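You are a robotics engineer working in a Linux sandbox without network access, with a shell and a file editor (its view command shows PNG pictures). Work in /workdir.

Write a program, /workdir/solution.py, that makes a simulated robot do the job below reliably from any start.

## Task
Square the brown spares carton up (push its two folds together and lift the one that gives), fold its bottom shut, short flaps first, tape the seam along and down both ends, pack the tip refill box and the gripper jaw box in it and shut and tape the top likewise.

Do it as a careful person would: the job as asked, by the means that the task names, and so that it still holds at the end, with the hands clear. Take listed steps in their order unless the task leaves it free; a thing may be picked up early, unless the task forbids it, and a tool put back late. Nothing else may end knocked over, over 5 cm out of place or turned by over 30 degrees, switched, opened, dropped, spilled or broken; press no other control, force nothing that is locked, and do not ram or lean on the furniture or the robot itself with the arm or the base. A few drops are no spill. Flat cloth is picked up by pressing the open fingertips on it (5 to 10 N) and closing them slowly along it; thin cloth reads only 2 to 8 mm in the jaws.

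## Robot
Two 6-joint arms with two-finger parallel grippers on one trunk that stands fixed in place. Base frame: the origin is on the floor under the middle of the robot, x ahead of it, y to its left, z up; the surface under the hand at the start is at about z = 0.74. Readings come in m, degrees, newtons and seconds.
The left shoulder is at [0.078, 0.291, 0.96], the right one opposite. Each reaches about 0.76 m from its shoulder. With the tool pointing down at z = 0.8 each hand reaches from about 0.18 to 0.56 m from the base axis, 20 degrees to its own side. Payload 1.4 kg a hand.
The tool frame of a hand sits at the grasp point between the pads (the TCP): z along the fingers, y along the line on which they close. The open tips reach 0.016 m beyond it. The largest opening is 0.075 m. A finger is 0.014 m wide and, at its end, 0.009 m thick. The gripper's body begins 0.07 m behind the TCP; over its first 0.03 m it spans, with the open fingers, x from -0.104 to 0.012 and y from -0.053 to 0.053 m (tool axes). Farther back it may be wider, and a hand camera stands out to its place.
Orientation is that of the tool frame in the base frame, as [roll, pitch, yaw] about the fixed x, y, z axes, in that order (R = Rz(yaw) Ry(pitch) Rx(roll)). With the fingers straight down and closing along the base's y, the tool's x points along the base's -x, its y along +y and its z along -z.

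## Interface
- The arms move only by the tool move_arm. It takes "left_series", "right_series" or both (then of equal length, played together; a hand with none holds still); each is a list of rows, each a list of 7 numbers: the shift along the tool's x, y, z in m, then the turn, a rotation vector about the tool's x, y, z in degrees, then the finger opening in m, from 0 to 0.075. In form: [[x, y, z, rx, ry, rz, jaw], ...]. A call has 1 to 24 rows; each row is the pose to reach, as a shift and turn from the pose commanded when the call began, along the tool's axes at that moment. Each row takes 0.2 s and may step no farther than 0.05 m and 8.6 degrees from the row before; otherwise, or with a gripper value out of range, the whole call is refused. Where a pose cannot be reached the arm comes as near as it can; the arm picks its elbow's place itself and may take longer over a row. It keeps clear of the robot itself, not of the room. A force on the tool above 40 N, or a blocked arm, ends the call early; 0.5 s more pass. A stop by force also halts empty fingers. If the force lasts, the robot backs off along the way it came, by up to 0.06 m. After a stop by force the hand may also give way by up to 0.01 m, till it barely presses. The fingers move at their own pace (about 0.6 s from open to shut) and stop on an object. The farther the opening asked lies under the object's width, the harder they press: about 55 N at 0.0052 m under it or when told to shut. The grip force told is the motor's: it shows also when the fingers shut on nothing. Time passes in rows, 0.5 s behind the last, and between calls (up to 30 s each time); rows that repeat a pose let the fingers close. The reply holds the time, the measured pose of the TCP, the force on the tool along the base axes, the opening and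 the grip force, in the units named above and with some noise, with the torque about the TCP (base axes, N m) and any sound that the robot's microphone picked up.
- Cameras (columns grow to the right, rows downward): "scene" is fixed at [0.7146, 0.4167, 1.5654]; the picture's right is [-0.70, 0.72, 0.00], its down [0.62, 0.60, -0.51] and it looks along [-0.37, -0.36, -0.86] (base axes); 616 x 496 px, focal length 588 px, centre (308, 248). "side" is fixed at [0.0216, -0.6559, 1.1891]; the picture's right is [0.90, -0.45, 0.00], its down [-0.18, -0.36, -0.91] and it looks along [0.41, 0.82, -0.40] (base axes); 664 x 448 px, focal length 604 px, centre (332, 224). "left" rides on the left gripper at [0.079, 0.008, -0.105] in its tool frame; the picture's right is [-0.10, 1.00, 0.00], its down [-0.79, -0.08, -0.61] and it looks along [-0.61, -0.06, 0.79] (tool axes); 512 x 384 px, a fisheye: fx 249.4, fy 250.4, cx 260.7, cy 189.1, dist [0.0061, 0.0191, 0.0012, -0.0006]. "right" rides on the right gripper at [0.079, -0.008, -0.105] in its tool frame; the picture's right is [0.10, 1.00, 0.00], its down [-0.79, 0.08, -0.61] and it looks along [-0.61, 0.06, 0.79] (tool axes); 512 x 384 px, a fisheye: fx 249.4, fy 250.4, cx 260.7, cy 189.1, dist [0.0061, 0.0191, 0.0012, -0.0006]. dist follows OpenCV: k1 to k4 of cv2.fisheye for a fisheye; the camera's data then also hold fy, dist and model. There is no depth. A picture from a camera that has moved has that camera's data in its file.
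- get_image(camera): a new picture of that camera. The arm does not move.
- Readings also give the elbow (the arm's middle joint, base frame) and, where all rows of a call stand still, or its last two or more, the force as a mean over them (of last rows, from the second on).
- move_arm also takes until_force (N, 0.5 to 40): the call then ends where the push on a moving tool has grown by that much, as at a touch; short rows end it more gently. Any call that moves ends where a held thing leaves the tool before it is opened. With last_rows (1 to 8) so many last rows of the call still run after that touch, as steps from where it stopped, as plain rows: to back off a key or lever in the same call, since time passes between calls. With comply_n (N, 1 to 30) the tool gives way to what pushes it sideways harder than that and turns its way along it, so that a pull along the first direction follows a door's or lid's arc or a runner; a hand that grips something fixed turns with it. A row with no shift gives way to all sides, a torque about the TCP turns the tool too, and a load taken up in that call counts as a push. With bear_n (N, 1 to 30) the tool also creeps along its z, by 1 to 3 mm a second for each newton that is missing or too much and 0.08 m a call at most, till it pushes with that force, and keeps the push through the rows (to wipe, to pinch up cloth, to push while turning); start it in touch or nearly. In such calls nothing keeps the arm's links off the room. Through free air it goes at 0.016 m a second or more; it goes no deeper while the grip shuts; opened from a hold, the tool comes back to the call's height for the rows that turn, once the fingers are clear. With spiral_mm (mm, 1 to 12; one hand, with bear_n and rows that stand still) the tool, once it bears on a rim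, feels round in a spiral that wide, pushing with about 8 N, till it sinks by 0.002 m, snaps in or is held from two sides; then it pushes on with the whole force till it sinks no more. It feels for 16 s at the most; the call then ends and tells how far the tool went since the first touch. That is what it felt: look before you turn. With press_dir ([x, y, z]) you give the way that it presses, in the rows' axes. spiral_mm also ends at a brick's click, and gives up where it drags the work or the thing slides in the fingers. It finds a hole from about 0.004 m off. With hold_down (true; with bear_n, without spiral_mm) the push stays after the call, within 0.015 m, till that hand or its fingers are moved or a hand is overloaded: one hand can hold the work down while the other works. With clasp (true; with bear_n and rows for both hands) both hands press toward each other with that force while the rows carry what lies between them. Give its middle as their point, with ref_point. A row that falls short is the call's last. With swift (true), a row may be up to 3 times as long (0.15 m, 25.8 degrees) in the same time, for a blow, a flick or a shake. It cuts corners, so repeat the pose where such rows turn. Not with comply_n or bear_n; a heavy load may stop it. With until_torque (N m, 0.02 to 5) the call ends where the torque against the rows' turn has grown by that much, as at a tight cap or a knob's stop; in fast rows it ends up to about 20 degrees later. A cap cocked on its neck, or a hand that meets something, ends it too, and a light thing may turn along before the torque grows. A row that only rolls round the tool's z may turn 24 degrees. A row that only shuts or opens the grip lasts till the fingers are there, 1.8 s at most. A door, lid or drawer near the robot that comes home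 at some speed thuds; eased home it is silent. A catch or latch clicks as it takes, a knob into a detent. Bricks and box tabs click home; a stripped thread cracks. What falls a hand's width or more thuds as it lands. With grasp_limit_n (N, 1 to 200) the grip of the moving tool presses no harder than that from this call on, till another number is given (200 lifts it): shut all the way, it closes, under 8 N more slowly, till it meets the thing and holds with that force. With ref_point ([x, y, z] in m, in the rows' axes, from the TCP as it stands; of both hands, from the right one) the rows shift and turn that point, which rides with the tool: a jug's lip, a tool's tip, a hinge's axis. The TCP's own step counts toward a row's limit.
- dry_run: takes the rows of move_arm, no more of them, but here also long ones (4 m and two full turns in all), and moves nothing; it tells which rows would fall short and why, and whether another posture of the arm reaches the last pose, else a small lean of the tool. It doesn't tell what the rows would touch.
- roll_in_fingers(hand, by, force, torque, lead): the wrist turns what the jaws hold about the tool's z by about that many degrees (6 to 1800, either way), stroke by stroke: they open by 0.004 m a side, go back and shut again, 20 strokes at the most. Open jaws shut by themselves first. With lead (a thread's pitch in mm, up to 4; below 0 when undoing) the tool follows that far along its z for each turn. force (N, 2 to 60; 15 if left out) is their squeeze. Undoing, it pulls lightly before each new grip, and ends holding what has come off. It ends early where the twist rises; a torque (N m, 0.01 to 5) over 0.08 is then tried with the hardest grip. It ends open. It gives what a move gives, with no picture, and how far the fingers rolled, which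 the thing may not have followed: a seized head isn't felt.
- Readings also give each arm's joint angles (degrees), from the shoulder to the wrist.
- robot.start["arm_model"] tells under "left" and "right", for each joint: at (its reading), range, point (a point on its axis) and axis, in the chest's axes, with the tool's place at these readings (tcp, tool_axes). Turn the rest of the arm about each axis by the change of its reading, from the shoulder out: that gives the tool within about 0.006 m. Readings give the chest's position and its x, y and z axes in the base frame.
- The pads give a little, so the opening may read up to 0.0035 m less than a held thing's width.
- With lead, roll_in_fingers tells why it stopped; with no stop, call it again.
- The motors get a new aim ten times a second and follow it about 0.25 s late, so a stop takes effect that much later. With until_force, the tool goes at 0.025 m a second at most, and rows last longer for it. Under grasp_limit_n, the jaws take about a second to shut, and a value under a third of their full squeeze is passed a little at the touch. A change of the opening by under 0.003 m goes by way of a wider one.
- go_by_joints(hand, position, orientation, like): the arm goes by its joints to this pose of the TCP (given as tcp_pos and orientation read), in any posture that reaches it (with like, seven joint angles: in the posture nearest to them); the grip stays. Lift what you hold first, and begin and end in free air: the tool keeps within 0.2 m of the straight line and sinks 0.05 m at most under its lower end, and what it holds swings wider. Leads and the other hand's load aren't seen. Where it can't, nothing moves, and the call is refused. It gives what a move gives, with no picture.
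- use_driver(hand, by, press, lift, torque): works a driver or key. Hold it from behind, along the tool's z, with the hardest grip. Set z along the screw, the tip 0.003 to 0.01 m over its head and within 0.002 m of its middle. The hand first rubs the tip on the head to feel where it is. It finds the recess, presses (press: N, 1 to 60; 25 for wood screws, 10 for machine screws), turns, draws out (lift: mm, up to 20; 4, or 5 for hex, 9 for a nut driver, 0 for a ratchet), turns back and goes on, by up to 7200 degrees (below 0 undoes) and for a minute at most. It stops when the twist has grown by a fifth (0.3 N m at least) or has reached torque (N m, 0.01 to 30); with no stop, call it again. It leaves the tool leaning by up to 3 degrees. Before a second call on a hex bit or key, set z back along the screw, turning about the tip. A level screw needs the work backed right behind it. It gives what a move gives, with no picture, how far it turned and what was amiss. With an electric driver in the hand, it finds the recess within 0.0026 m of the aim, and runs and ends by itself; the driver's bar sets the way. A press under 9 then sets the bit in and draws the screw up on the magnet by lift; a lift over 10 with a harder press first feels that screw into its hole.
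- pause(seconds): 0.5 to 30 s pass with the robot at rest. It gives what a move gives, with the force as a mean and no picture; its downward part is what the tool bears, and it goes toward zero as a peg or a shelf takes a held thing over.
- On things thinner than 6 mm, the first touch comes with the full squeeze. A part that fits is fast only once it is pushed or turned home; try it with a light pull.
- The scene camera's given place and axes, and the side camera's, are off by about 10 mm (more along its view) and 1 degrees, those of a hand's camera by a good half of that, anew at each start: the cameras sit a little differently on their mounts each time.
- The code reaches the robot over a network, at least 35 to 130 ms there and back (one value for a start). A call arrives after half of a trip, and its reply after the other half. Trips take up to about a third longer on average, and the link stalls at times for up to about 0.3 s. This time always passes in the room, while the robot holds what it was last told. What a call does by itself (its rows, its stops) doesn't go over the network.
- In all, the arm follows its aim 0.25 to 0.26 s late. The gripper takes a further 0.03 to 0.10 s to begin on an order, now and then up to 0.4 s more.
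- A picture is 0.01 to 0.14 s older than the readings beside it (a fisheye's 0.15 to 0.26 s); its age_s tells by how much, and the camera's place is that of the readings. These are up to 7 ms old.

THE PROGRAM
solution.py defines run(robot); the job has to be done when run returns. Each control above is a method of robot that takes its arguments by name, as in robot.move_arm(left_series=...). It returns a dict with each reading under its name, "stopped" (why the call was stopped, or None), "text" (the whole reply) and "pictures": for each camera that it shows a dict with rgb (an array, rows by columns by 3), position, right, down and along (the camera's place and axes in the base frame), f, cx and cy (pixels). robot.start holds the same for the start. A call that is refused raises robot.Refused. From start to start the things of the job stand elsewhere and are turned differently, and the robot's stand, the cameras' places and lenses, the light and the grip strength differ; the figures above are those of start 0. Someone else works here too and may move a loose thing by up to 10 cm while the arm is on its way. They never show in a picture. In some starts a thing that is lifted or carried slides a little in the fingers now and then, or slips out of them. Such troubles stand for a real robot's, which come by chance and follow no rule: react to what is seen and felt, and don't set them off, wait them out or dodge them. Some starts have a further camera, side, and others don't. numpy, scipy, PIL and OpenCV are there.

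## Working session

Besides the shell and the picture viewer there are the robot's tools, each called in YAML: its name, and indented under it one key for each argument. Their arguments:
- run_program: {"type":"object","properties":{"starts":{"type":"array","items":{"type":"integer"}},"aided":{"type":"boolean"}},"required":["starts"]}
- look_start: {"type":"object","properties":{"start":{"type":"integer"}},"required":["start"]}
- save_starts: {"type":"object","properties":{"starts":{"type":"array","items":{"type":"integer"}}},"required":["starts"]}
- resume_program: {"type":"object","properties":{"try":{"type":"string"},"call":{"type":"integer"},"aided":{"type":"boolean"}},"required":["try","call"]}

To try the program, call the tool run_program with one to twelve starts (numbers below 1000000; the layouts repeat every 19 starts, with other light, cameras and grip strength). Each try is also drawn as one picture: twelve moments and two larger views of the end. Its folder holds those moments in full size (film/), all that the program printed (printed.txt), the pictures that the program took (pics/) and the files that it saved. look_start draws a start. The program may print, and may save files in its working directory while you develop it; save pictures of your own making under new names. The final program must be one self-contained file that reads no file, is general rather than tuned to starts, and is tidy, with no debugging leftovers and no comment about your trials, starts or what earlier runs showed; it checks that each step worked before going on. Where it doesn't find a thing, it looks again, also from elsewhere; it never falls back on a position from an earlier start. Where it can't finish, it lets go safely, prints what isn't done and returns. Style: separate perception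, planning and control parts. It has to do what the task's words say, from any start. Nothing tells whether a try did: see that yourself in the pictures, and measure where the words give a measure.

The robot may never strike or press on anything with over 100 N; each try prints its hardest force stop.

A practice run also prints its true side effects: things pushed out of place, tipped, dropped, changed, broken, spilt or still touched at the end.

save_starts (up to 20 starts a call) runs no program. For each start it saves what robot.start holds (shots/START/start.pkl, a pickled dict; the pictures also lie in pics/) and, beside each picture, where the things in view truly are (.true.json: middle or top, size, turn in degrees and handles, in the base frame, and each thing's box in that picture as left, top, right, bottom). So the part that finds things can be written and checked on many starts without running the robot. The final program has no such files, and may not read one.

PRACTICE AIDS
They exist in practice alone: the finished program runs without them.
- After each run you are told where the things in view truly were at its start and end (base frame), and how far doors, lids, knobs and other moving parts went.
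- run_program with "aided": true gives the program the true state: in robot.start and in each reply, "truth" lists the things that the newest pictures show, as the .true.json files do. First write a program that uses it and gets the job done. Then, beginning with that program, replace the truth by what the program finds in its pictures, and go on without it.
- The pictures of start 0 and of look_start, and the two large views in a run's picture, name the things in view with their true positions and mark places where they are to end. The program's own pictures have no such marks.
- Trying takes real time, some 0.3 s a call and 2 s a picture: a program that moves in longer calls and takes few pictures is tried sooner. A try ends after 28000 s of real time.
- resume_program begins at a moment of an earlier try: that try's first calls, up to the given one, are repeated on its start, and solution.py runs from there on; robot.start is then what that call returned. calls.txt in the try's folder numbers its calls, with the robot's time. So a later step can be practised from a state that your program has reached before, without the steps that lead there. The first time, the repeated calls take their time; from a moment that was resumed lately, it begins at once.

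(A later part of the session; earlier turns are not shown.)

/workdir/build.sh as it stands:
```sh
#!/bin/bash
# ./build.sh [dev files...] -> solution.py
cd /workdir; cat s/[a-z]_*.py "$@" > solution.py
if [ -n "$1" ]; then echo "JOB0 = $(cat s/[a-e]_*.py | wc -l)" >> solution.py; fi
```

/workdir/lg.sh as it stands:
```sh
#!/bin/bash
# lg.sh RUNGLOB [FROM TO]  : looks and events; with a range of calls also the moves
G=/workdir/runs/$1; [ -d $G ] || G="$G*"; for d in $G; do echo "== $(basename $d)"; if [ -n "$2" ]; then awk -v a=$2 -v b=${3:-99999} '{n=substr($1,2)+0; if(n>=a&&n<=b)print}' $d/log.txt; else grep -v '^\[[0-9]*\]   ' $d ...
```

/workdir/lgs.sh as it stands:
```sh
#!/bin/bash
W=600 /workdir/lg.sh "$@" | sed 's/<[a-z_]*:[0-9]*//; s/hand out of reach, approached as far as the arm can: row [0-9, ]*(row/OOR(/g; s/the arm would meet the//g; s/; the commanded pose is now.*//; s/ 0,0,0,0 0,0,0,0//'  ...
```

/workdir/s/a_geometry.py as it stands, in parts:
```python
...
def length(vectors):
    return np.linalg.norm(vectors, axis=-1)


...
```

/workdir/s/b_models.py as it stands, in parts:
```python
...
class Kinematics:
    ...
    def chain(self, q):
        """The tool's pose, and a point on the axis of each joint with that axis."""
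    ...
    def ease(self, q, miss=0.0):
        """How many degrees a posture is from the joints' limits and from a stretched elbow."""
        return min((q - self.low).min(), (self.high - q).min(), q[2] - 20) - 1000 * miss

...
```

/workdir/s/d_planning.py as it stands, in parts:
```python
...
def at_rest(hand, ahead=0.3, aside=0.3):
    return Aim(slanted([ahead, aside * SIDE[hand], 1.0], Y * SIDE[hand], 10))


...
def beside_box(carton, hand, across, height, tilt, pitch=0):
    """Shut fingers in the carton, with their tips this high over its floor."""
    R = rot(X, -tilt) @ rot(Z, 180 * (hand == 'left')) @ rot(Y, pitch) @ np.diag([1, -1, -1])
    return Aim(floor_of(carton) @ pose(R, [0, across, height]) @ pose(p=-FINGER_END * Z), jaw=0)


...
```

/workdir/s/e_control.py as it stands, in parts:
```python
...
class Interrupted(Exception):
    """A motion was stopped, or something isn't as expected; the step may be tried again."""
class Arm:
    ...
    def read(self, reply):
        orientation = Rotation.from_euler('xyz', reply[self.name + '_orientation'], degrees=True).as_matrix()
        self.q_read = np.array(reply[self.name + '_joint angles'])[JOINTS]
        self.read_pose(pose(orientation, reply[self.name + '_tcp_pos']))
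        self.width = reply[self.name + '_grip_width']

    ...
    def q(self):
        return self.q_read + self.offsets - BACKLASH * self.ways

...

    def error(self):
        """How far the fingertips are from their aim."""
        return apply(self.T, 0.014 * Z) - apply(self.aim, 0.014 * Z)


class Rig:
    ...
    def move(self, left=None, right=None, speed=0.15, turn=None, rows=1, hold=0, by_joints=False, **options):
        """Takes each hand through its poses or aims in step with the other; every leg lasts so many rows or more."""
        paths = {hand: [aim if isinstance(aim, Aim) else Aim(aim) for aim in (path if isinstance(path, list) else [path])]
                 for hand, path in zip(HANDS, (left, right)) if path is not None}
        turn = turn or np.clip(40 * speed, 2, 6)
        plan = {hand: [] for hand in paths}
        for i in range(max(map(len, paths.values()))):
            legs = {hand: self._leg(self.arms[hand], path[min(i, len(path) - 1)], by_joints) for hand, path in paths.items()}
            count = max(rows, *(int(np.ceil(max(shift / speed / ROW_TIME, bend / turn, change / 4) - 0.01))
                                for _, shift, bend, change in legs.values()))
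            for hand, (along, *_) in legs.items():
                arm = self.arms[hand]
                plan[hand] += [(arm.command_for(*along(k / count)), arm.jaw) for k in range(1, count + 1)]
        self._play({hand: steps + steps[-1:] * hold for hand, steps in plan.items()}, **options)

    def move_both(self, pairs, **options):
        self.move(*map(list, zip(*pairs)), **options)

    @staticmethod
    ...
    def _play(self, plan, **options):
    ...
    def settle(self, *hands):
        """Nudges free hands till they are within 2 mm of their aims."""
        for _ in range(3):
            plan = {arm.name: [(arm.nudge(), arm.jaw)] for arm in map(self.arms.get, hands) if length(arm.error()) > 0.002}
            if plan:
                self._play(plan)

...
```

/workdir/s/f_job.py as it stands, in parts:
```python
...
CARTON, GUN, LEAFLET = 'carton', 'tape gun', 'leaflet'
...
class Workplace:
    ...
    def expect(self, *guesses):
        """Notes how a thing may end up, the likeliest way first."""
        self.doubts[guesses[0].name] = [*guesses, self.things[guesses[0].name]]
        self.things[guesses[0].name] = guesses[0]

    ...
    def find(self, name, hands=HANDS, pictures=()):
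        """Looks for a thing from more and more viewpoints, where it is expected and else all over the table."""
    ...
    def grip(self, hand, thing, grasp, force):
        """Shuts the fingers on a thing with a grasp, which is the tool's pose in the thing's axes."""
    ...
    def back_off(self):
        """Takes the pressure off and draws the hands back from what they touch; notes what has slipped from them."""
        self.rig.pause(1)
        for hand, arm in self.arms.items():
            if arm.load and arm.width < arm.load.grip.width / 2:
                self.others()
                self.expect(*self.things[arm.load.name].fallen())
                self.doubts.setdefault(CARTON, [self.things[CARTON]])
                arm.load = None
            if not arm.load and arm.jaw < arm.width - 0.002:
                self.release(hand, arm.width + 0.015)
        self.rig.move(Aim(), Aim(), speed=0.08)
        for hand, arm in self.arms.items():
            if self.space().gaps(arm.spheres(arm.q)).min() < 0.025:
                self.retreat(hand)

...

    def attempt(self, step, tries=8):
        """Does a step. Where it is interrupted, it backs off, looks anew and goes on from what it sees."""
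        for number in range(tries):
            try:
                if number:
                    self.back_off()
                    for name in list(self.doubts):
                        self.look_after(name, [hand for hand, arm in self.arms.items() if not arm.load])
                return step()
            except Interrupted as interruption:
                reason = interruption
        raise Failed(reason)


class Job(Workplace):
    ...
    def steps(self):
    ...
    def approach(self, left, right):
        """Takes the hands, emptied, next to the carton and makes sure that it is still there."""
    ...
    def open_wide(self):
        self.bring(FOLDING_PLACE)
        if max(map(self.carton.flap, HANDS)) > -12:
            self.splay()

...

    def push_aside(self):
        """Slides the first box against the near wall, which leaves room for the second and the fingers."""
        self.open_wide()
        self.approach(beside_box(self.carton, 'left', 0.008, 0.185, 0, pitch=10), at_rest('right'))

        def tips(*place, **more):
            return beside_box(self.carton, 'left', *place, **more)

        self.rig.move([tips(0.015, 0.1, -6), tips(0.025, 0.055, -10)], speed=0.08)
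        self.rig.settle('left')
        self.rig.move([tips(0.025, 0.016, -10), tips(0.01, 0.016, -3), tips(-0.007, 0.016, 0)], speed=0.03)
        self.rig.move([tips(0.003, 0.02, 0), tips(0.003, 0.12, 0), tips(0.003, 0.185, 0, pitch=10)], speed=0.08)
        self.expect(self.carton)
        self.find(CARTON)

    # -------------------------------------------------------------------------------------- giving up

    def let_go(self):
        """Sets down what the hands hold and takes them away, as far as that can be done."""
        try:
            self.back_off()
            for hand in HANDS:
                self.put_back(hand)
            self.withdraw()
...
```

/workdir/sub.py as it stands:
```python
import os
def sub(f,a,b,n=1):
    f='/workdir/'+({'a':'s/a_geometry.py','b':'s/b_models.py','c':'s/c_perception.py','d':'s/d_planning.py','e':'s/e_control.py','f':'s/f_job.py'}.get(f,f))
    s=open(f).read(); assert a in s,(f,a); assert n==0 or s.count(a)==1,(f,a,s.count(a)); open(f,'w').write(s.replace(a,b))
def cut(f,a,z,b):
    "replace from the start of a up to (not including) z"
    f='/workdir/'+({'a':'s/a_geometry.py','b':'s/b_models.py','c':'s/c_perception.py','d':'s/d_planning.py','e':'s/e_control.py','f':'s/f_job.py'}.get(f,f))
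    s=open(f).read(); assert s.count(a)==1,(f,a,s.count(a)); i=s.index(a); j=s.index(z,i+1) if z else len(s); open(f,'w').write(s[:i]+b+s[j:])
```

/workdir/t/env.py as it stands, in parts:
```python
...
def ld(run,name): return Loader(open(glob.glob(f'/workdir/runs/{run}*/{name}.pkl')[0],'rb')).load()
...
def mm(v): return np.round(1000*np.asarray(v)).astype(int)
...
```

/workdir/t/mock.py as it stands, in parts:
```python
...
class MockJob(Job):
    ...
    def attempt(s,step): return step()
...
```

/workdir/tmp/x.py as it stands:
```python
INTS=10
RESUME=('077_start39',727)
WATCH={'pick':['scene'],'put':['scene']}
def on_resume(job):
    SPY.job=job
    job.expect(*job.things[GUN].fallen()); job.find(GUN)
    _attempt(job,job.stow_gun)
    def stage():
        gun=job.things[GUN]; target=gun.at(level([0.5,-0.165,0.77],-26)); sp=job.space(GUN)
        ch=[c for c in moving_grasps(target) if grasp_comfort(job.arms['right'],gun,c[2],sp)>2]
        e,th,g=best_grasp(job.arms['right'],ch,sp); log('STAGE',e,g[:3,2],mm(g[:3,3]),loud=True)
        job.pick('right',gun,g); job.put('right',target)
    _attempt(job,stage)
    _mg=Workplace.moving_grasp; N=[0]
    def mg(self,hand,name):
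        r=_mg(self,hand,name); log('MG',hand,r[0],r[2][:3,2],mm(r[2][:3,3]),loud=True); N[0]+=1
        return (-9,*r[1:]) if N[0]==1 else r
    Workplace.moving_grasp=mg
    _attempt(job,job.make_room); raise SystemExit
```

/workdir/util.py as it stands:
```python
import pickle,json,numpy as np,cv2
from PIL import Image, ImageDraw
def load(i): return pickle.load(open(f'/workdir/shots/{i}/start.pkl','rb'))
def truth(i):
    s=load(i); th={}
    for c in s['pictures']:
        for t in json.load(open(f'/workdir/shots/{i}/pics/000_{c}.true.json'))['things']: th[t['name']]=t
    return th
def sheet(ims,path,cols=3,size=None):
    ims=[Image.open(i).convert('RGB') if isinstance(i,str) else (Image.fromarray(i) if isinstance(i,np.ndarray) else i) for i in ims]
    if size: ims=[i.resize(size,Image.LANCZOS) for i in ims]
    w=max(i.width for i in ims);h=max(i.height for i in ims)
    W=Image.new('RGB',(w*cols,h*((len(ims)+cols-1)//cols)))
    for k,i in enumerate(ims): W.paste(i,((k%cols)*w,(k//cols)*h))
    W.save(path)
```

```bash
cd /workdir; export OMP_NUM_THREADS=1; python3 - <<'E'
exec(open('/workdir/t/env.py').read())
for m in ld('077_start39','moves'):
    if 558<=m['n']<=586 and m['h']=='right' or m['n'] in(494,507,512) and m['h']=='left': print(m['n'],m['w'][:10],m['aim'],m['q']-m['aim'],m['ways'],m['trim'],m['rows'])
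k=K['right']
for e in range(4,40,4):
    P=k.chain(np.array([0,30,e,30,90,0.]))[1]; print(e,mm(length(P[3]-P[1])))
_,_,job=ld('077_start39','state0727'); print({h:a.offsets for h,a in job.arms.items()})
E
grep -E "^\[(57[5-9]|58[0-2])\]" runs/077_start39/log.txt | cut -c1-330
```

```text
494 go:145<gri [-6.4 57.6 50.8 51.8 87.4 -7.3] [ 0.1 -0.1 -1.6  0.  -0.7 -0.4] [-1.  1. -1. -1. -1. -1.] [0. 0. 0. 0. 0. 0.] 15
507 go:145<gri [-11.3  67.1  32.4  61.1  84.7 -14.7] [ 0.1  2.3 -6.8  2.6 -1.2  0.9] [-1.  1. -1. -1. -1.  1.] [0. 0. 0. 0. 0. 0.] 10
512 grip:154<p [-11.6  66.8  46.7  47.2  84.5 -15.3] [-0.1 -0.7  0.6 -0.  -0.9 -0.5] [-1.   1.   1.  -1.  -1.  -0.7] [0. 0. 0. 0. 0. 0.] 5
558 go:145<gri [-12.5  47.4  76.3  25.   63.7 -36. ] [ 0.  -0.2 -1.2  0.6 -0.7  1.3] [-1.  1. -1. -1. -1.  1.] [0. 0. 0. 0. 0. 0.] 12
562 grip:154<p [-12.3  53.2  80.5  14.9  63.9 -35.7] [-0.1 -0.9 -0.3  0.2 -1.3  1.6] [-0.5  1.   1.  -1.  -0.6  1. ] [0. 0. 0. 0. 0. 0.] 5
564 back_off:2 [-12.3  53.2  80.5  14.9  63.9 -35.7] [-0.1 -0.9 -0.1 -0.5 -1.2  1.7] [-0.5  1.   1.  -1.  -0.6  1. ] [0. 0. 0. 0. 0. 0.] 1
565 retreat:25 [-13.9  44.8  82.7  21.8  63.1 -37.2] [ 0.1 -0.  -0.8  0.2 -1.3  0.1] [-1. -1.  1.  1. -1. -1.] [0. 0. 0. 0. 0. 0.] 4
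566 view:58<fi [-11.2  10.6  89.1  55.7  87.6 -81.3] [-0.4 -0.3 -1.4  1.  -0.5 -0.3] [ 1. -1.  1.  1.  1. -1.] [0. 0. 0. 0. 0. 0.] 10
570 go:145<gri [ -7.3  72.1  23.7  68.1  77.9 -36. ] [ 0.1  0.5 -4.1  2.7 -1.2  0.7] [ 1.  1. -1.  1. -1.  1.] [0. 0. 0. 0. 0. 0.] 12
575 grip:154<p [ -8.2  76.   29.4  58.9  77.4 -37.9] [ 0.2  1.9 -4.9  3.4 -1.3 -0.3] [-1. -1.  1. -1. -1. -1.] [0. 0. 0. 0. 0. 0.] 5
576 grip:157<p [ -8.2  76.   29.4  58.9  77.4 -37.9] [ 0.2  0.   0.5 -0.1 -0.8 -0.3] [-1. -1.  1. -1.  1. -1.] [-0.1 -1.6  3.9 -2.7 -0.5  0. ] 1
577 grip:157<p [ -8.2  76.   29.4  58.9  77.4 -37.9] [ 0.1 -3.3 -3.1 -3.4 -0.1 -0.4] [-1. -1. -1. -1.  1. -1.] [-0.1 -1.6  0.5 -2.7  0.1  0. ] 1
578 grip:157<p [ -8.2  76.   29.4  58.9  77.4 -37.9] [ 0.1 -0.5 -2.9  1.5  0.4 -0.4] [-1.  1.  1.  1.  1. -1.] [-0.1 -0.5 -0.5 -0.6  0.1  0. ] 1
579 grip:158<p [ -8.2  76.   29.4  58.9  77.4 -37.9] [ 0.1  0.5 -3.   2.6  0.4 -0.4] [-1.  1.  1.  1.  1. -1.] [-0.1 -0.5 -0.5 -0.6  0.1  0. ] 8
580 pick:167<t [ -8.2  78.2  13.8  72.   77.4 -37.8] [ 0.1 -1.7  5.2 -2.2  0.3 -0.6] [-1.   1.  -1.   1.   1.  -0.9] [0. 0. 0. 0. 0. 0.] 3
582 go:145<pac [ -8.3  78.   15.1  72.5  78.1 -39. ] [ 0.1  0.9 -0.7  0.8 -0.   0. ] [0. 0. 0. 0. 0. 0.] [0. 0. 0. 0. 0. 0.] 36
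584 back_off:2 [ -8.3  78.   15.1  72.5  78.1 -39. ] [0.1 0.6 0.3 0.4 0.1 0.1] [0. 0. 0. 0. 0. 0.] [0. 0. 0. 0. 0. 0.] 1
585 retreat:25 [ -9.   69.3  19.8  76.   77.9 -39.6] [ 0.2  1.8 -0.5 -0.3  0.2 -0.9] [-1.  -1.   1.  -1.  -0.4 -1. ] [0. 0. 0. 0. 0. 0.] 4
586 go:145<pac [ 42.1  26.2  73.1  57.8  67.1 -42.5] [ 0.2  0.3  1.2 -0.8 -0.4  1. ] [ 1. -1.  1. -1. -1.  1.] [0. 0. 0. 0. 0. 0.] 19
4 514
8 516
12 516
16 516
20 515
24 514
28 512
32 510
36 507
{'left': array([ 2.2, -0.2,  0.2, -1.2,  2.4, -1.3]), 'right': array([-0.7,  1. , -0.8,  2.2,  2.6,  0.5])}
[575]   grip:154<pick:164 r e[1 6 4] w75 F[ 2  0 -2] 
[576]   grip:157<pick:164 r e[-2  4 -3] w75 F[ 4  0 -1] 
[577]   grip:157<pick:164 r e[38 -4 53] w75 F[-2  0  1] 
[578]   grip:157<pick:164 r e[ 8 -2 18] w75 F[0 1 0] 
[579]   grip:158<pick:164 r e[ 1 -1  9] w51 F[-3  1  0] 
[580]   pick:167<take_box:733 r e[-6  0 -8] w51 F[-1  0 -2] 
[582] INTERRUPTED go:145<pack:748 a pose was out of reach
[582]   go:145<pack:748 r e[-3  1 -5] w51 F[ 1  1 -2] 
```

```bash
cd /workdir; python3 - <<'E'
from sub import *
sub('b',"q[2] - 20) - 1000 * miss","(q[2] - 25) / 2) - 1000 * miss")
sub('b','"""How many degrees a posture is from the joints\' limits and from a stretched elbow."""','"""How many degrees a posture is from the joints\' limits and, counted by half, from a stretched elbow."""')
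E
grep -h "inside" runs/07[37]*/log.txt | cut -c1-80 | paste - - | head -20; grep -n "push_aside\|inside" runs/077_start38/log.txt | cut -c1-200;  C=150 ./lgs.sh 077_start39 335 352
```

```text
[568] inside True (array([-21, -14,  20]), -1)	[617] inside True (array([-24,  34,  17]), 0)
[505] inside False (array([-210,   21,   13]), -85)	[505] inside False (array([-210,   21,   13]), -85)
[505] inside False (array([-210,   21,   13]), -85)	[537] inside True (array([-15, -10,  20]), 0)
[585] inside True (array([-21,  26,  17]), -1)	[505] inside True (array([-21, -12,  20]), -1)
[551] inside True (array([-21,  27,  17]), -3)	[546] inside True (array([-18, -15,  20]), 0)
[593] inside True (array([-16,  27,  17]), -3)	[470] inside True (array([-20, -16,  20]), 0)
[520] inside True (array([-19,  35,  17]), -1)	[493] inside True (array([-23, -15,  20]), 0)
[542] inside True (array([-20,  26,  17]), -3)	[480] inside True (array([-23, -18,  20]), 0)
[544] inside True (array([-20,  22, 162]), 2)	[519] inside True (array([-21, -14,  20]), 0)
[564] inside True (array([-23,  34,  17]), 0)	[466] inside True (array([-20, -11,  20]), 0)
[512] inside True (array([-18,  25,  17]), 1)	[523] inside True (array([-21, -12,  20]), 0)
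[571] inside True (array([-17,  33,  17]), -1)	[479] inside True (array([-18, -14,  20]), -1)
[524] inside True (array([-27,  31,  17]), -3)	[529] inside True (array([-18, -12,  20]), -1)
[573] inside True (array([-20,  41,  24]), -4)	[531] inside True (array([-23, -13,  20]), -1)
[599] inside True (array([-19,  29,  17]), -1)	[537] inside True (array([-20, -11,  20]), -2)
[586] inside True (array([-18,  24,  17]), -4)	[527] inside True (array([-19, -10,  20]), 0)
[574] inside True (array([-22,  26,  17]), -3)	[512] inside True (array([-20, -14,  20]), 0)
[563] inside True (array([-23,  25,  17]), -3)	
387:[529] inside True (array([-18, -12,  20]), -1)
392:[535]   approach:302<push_aside:792 l e[-5  0 -2] w0 F[-3  2 -2] 
393:[536]   approach:302<push_aside:792 r e[-4  1 -2] w0 F[-2  0 -1] 
394:[537]   approach:303<push_aside:792 l e[-3  0  0] w0 F[-3  3 -1] r e[-1  1 -1] w0 F[-2  1 -1] 
395:[538]   approach:303<push_aside:792 l e[ 2 -1  1] w0 F[-3  2  0] 
396:[539]   approach:303<push_aside:792 l e[ 2 -3  1] w0 F[-1  0  0] 
398:[543]   push_aside:797 l e[-4  2 -2] w0 F[0 0 2] 
399:[544]   push_aside:798 l e[ 1 -2 -2] w0 F[ 2 -1 -1] 
400:[545]   push_aside:798 l e[ 0  0 -3] w0 F[-1  1 -1] 
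401:[546]   push_aside:798 l e[-3  2 -3] w0 F[-1  1 -1] 
402:[547]   push_aside:799 l e[20 -3 12] w0 F[4 0 6] | [351  -7 793] y-91 r0 p0 w93 1,-23,0,-24
403:[548]   push_aside:800 l e[-3  3 -4] w0 F[0 0 0] | [349  -7 793] y-92 r0 p-0 w93 1,-23,0,-24
406:[553] L54 find:69<push_aside:802 carton seen 1s [348  -5 795] y-92 up1.0 w93 12,-24,2,-24 90,97,90,97 err [-1  1  1] 0.4 truew93 1,-23,0,-24 90,90,90,90
423:[573] inside True (array([-20,  41,  24]), -4)
== 077_start39
[335] tape:667 r e[4 -2 -2] w22 F[-1 0 -6] 
[337] go:145 r e[10 -11 10] w0 F[0 0 1] 
[339] put:188 r e[12 -11 20] w0 F[-2 1 7] 
[340] put:189 r e[11 -13 20] w0 F[-3 4 16] 
[341] put:189 r e[10 -13 19] w0 F[-6 5 23] 
[342] put:189 r e[8 -12 15] w0 F[-4 5 28] 
[343] put:190 r e[26 -17 34] w0 F[-1 -1 11] 
[344] release:180 r e[27 -18 33] w0 F[-2 2 16] 
[345] release:181 r e[25 -19 31] w47 F[-3 2 15] 
[346] leave:197 r e[10 1 6] w47 F[0 0 -1] 
[349] L32 find:69 tape gun seen 115/118 s3.0 0s [341 -577 769] y-22 err [0 -9 0] 0.2
[349] INTERRUPTED stow_gun:679 the gun does not lie where it was put
[351] back_off:247 l e[-6 2 1] w0 F[1 0 0] r e[4 2 6] w47 F[0 1 -2] 
[352] view:58 l e[-1 -4 1] w0 F[-1 1 -1] 
```

```bash
cd /workdir; grep -hE "push_aside:(799|7[0-9][0-9]) l" runs/077*/log.txt | grep ":799" | cut -c1-120; grep -E "push_aside:7[0-9]+ l" runs/073*/log.txt | awk '{print $2}' | sort | uniq -c;  grep -h "push_aside:778" runs/073*/log.txt | cut -c1-120
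```

```text
[484]   push_aside:799 l e[-1  2 -1] w0 F[ 2 -1  0] | [361   4 793] y-91 r-0 p-0 w93 1,-22,0,-22
[540]   push_aside:799 l e[22 -6 13] w0 F[ 3 -2  8] | [351  -2 793] y-95 r0 p0 w93 1,-23,0,-22
[494]   push_aside:799 l e[0 2 1] w0 F[ 2 -2  0] | [360   5 793] y-91 r0 p0 w93 1,-22,-0,-23
[547]   push_aside:799 l e[20 -3 12] w0 F[4 0 6] | [351  -7 793] y-91 r0 p0 w93 1,-23,0,-24
[550]   push_aside:799 l e[1 2 2] w0 F[2 1 1] | [363   4 793] y-90 r0 p-0 w93 1,-21,0,-22
[555]   push_aside:799 l e[ 1  4 -1] w0 F[ 2 -1  1] | [366  -1 793] y-89 r0 p0 w93 1,-24,1,-24
[543]   push_aside:799 l e[1 2 0] w0 F[ 1 -1  1] | [356   2 793] y-91 r-0 p-0 w93 1,-21,-0,-19
[531]   push_aside:799 l e[0 2 0] w0 F[ 2  0 -1] | [359  -3 793] y-89 r0 p0 w93 1,-24,0,-24
      8 approach:295<push_aside:771
     18 approach:296<push_aside:771
      8 push_aside:776
     18 push_aside:777
      8 push_aside:778
      8 push_aside:779
[587]   push_aside:778 l e[16 -5 13] w0 F[ 2 -1  8] | [360   0 793] y-92 r-0 p0 w93 1,-26,0,-22
[555]   push_aside:778 l e[ 9 -2 13] w0 F[ 1 -1  6] | [366  -4 793] y-92 r0 p0 w93 1,-23,-1,-24
[521]   push_aside:778 l e[-1  3  0] w0 F[ 2 -1  0] | [358  -4 793] y-91 r-0 p0 w93 1,-24,-0,-23
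[563]   push_aside:778 l e[1 3 2] w0 F[1 0 1] | [366  -5 793] y-91 r0 p0 w93 1,-18,1,-21
[489]   push_aside:778 l e[23 -4 15] w0 F[ 4 -2  6] | [344   3 793] y-91 r0 p0 w93 1,-22,-1,-22
[511]   push_aside:778 l e[-1  2  0] w0 F[ 2 -1  0] | [359   2 793] y-91 r-0 p-0 w93 1,-22,0,-22
[499]   push_aside:778 l e[-2  3 -1] w0 F[ 2 -2  0] | [355   4 793] y-91 r-0 p0 w93 1,-20,1,-24
[537]   push_aside:778 l e[0 2 1] w0 F[ 2 -1  0] | [359   3 793] y-89 r0 p-0 w93 1,-22,0,-21
```

```bash
cd /workdir; python3 - <<'E'
from sub import *
cut('f',"    def push_aside(self):","    # -------------------------------------------------------------------------------------- giving up",'''    def push_aside(self):
        """Slides the first box against the near wall, which leaves room for the second and the fingers."""
        def tips(*place, **more):
            return beside_box(self.carton, 'left', *place, **more)

        for across, tilt in ((0.034, -15), (0.042, -19)):
            self.open_wide()
            self.approach(tips(0.008, 0.185, 0, pitch=10), at_rest('right'))
            self.expect(self.carton)
            self.rig.move([tips(0.018, 0.1, -8), tips(across, 0.055, tilt)], speed=0.08)
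            self.rig.settle('left')
            self.rig.move([tips(across, 0.02, tilt), tips(0.012, 0.018, -3), tips(-0.007, 0.016, 0)], speed=0.03)
            pushed = length(self.arms['left'].error()) < 0.012
            self.rig.move([tips(0.003, 0.02, 0), tips(0.003, 0.12, 0), tips(0.003, 0.185, 0, pitch=10)], speed=0.08)
            self.find(CARTON)
            if pushed:
                return

''')
sub('e',"""        self._play({hand: steps + steps[-1:] * hold for hand, steps in plan.items()}, **options)
""","""        self._play({hand: steps + steps[-1:] * hold for hand, steps in plan.items()}, **options)
        for arm in self.arms.values():
            if arm.emptied():
                raise Interrupted(f'the {arm.load.name} slipped from the fingers')
""")
sub('e',"""    def error(self):
""","""    def emptied(self):
        \"\"\"Whether the load has left the fingers.\"\"\"
        return self.load is not None and self.width < self.load.grip.width / 2

    def error(self):
""")
sub('f',"if arm.load and arm.width < arm.load.grip.width / 2:","if arm.emptied():")
sub('f',"def attempt(self, step, tries=8):","def attempt(self, step, tries=10):")
E
export OMP_NUM_THREADS=1; sed -n 60,100p t/mock.py | cut -c1-220; (python3 t/mock.py 1,3,8 > tmp/m1.txt 2>&1 &); python3 t/mock.py 2,7,12 > tmp/m2.txt 2>&1; sleep 20; cut -c1-250 tmp/m1.txt tmp/m2.txt | head -90
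```

```text
            if FOUND[i,n][0,3]<2: T[n]=t.at(FOUND[i,n])
            else: print('no',n)
    return T
def seen_grasp(p,m,t,g): return g
def taped_shares(*a): return np.ones(3)
def shows_inside(*a): return True
def locate(pictures,guesses,*a): return guesses[0],'seen'
_route=route
def route(*a,**k):
    r=_route(*a,**k)
    if r[0]>0.005: M.note('route lack '+a[0].name,-1000*r[0])
    return r
class MockJob(Job):
    def __init__(s,robot):
        _Job.__init__(s,robot); robot.job=s; s.cameras=Cams(robot)
    def calibrate(s):
        s.things[CARTON]=carton=TT[CARTON]; s.find(CARTON); space=s.space()
        for hand,arm in s.arms.items():
            s.rig.travel(space,**{OTHER[hand]:at_rest(OTHER[hand])}); P=calibration_poses(arm,s.arms[OTHER[hand]],carton.T[:3,3],space)
            if len(P)<9: M.note('few views',len(P))
            for T in P: s.rig.travel(space,**{hand:T})
    def survey(s):
        for x,y in((0.4,0.42),(0.6,0.18)):
            if len(s.view({hand:(x,y*SIDE[hand],TABLE) for hand in HANDS}))<3: M.note('no survey view',x)
        s.things.update(TT); s.unseen=[]
    def shift(s,name,*a):
        b=s.things[name]; _Job.shift(s,name,*a); print(' shift',name,err(s.things[name],b),end=';')
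    def push_folds(s):
        s.things[CARTON]=s.carton.laid(s.carton.footing(),11); _Job.push_folds(s)
    def attempt(s,step): return step()
_Job=Job; Job=MockJob
for i in map(int,sys.argv[1].split(',')):
    M=Mock(i); TT=layout(i); t0=time.time(); print('==',i,end=' ')
    try: run(M)
    finally:
        print(f'   calls {M.n} pics {M.pics} t {M.cur["t"]:.0f} cpu {time.time()-t0:.0f} gun {err(M.job.things[GUN],TT[GUN])} place {M.job.carton.T[:2,3].round(3).tolist()}')
        for (w,k),v in M.notes.items(): print('  ',w,k,round(v))
pickle.dump(LOW,open('/workdir/tmp/low.pkl','wb'))
== 1  shift gripper jaw box 60,-100,0; shift tape gun -40,-120,0;   calls 326 pics 120 t 681 cpu 58 gun -40,-120,0 place [0.355, 0.0]
   approach:313<true_up:508 route lack right -21
   fold_short_flaps:559<fold_flaps:534 arms 10
   bend_front_flap:576<fold_flaps:541 arms 9
   approach:313<splay:717 route lack right -35
   approach:313<splay:717 arms -3
   approach:314<splay:717 arms 11
   splay:719<open_wide:729 arms 10
Traceback (most recent call last):
  File "/workdir/t/mock.py", line 93, in <module>
    try: run(M)
         ~~~^^^
  File "/workdir/s/f_job.py", line 837, in run
    job.attempt(step)
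    ~~~~~~~~~~~^^^^^^
  File "/workdir/t/mock.py", line 89, in attempt
    def attempt(s,step): return step()
                                ~~~~^^
  File "/workdir/s/f_job.py", line 303, in <lambda>
    (f'pack the {REFILLS}', lambda: self.pack(REFILLS, -0.025, -0.018, 6)),
                                    ~~~~~~~~~^^^^^^^^^^^^^^^^^^^^^^^^^^^^
  File "/workdir/s/f_job.py", line 768, in pack
    if not shows_inside(self.draw_out(hand, box, grasp, way_out), self.carton, box):
                        ~~~~~~~~~~~~~^^^^^^^^^^^^^^^^^^^^^^^^^^^
  File "/workdir/s/f_job.py", line 783, in draw_out
    if colour_share(picture, box.at(self.arms[hand].T @ inv(grasp), resting=False)) < 0.55:
       ~~~~~~~~~~~~^^^^^^^^^^^^^^^^^^^^^^^^^^^^^^^^^^^^^^^^^^^^^^^^^^^^^^^^^^^^^^^^
  File "/workdir/s/c_perception.py", line 459, in colour_share
    return (sample(picture.evidence(box.colour), picture.project(points)[None])[0] > 0).mean()
                   ^^^^^^^^^^^^^^^^
AttributeError: 'NoneType' object has no attribute 'evidence'
== 2  shift tip refill box 0,180,0;   calls 306 pics 115 t 654 cpu 62 gun 0,0,-15 place [0.355, 0.0]
   approach:313<true_up:508 route lack right -21
   fold_short_flaps:559<fold_flaps:534 arms 10
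   bend_front_flap:576<fold_flaps:541 arms 9
   approach:313<splay:717 route lack right -35
   approach:313<splay:717 arms -3
   approach:314<splay:717 arms 11
   splay:719<open_wide:729 arms 10
Traceback (most recent call last):
  File "/workdir/t/mock.py", line 93, in <module>
    try: run(M)
         ~~~^^^
  File "/workdir/s/f_job.py", line 837, in run
    job.attempt(step)
    ~~~~~~~~~~~^^^^^^
  File "/workdir/t/mock.py", line 89, in attempt
    def attempt(s,step): return step()
                                ~~~~^^
  File "/workdir/s/f_job.py", line 303, in <lambda>
    (f'pack the {REFILLS}', lambda: self.pack(REFILLS, -0.025, -0.018, 6)),
                                    ~~~~~~~~~^^^^^^^^^^^^^^^^^^^^^^^^^^^^
  File "/workdir/s/f_job.py", line 768, in pack
    if not shows_inside(self.draw_out(hand, box, grasp, way_out), self.carton, box):
                        ~~~~~~~~~~~~~^^^^^^^^^^^^^^^^^^^^^^^^^^^
  File "/workdir/s/f_job.py", line 783, in draw_out
    if colour_share(picture, box.at(self.arms[hand].T @ inv(grasp), resting=False)) < 0.55:
       ~~~~~~~~~~~~^^^^^^^^^^^^^^^^^^^^^^^^^^^^^^^^^^^^^^^^^^^^^^^^^^^^^^^^^^^^^^^^
  File "/workdir/s/c_perception.py", line 459, in colour_share
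    return (sample(picture.evidence(box.colour), picture.project(points)[None])[0] > 0).mean()
                   ^^^^^^^^^^^^^^^^
AttributeError: 'NoneType' object has no attribute 'evidence'
```

```bash
cd /workdir; sed -i 's/^def shows_inside(\*a): return True/def shows_inside(*a): return True\ndef colour_share(*a): return 0/' t/mock.py; export OMP_NUM_THREADS=1; (python3 t/mock.py 1,6 > tmp/m1.txt 2>&1 &); python3 t/mock.py 10,11 > tmp/m2.txt 2>&1; sleep 15; grep -v "arms [0-9]" tmp/m1.txt tmp/m2.txt -h | cut -c1-200 | head -60; echo "INTS=16" > tmp/x.py; ./build.sh dev.py tmp/x.py
```

```text
== 1  shift gripper jaw box 60,-100,0; shift tape gun -40,-120,0; shift gripper jaw box -60,20,0;The carton is packed, shut and taped.
   calls 499 pics 190 t 1008 cpu 78 gun 0,0,0 place [0.42, -0.035]
   approach:313<true_up:508 route lack right -21
   approach:313<splay:717 route lack right -35
   approach:313<splay:717 arms -3
   approach:313<push_aside:808 route lack left -9
no leaflet
== 6  shift gripper jaw box 0,-180,15; shift tape gun 0,0,-90;   calls 183 pics 70 t 369 cpu 23 gun 0,0,-90 place [0.42, -0.035]
   drag:353<square_up:339 right near stand 1
   drag:356<square_up:339 right near stand 4
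   approach:313<true_up:508 route lack right -21
Traceback (most recent call last):
  File "/workdir/t/mock.py", line 94, in <module>
    try: run(M)
         ~~~^^^
  File "/workdir/s/f_job.py", line 837, in run
    job.attempt(step)
    ~~~~~~~~~~~^^^^^^
  File "/workdir/t/mock.py", line 90, in attempt
    def attempt(s,step): return step()
                                ~~~~^^
  File "/workdir/s/f_job.py", line 527, in close_end
    self.tape()
    ~~~~~~~~~^^
  File "/workdir/s/f_job.py", line 640, in tape
    self.take_gun()
    ~~~~~~~~~~~~~^^
  File "/workdir/s/f_job.py", line 626, in take_gun
    self.pick('right', gun, gun_grasp())
    ~~~~~~~~~^^^^^^^^^^^^^^^^^^^^^^^^^^^
  File "/workdir/s/f_job.py", line 164, in pick
    self.grip(hand, thing, grasp, thing.grip.force)
    ~~~~~~~~~^^^^^^^^^^^^^^^^^^^^^^^^^^^^^^^^^^^^^^
  File "/workdir/s/f_job.py", line 160, in grip
    raise Interrupted(f'the grasp of the {thing.name} failed')
Interrupted: the grasp of the tape gun failed
no leaflet
== 10  shift tip refill box -40,80,15; shift tape gun 0,-80,0;The carton is packed, shut and taped.
   calls 484 pics 185 t 994 cpu 55 gun 0,0,0 place [0.42, -0.035]
   approach:313<true_up:508 route lack right -21
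   approach:313<splay:717 route lack right -35
   approach:313<splay:717 arms -3
   approach:313<push_aside:808 route lack left -9
== 11  shift tip refill box -40,80,-15; shift gripper jaw box -20,-40,0; shift tape gun 0,-80,0;The carton is packed, shut and taped.
   calls 506 pics 190 t 1060 cpu 65 gun 0,0,0 place [0.42, -0.035]
   drag:356<square_up:339 right near stand 10
   approach:313<true_up:508 route lack right -21
   approach:313<splay:717 route lack right -35
   approach:313<splay:717 arms -2
```

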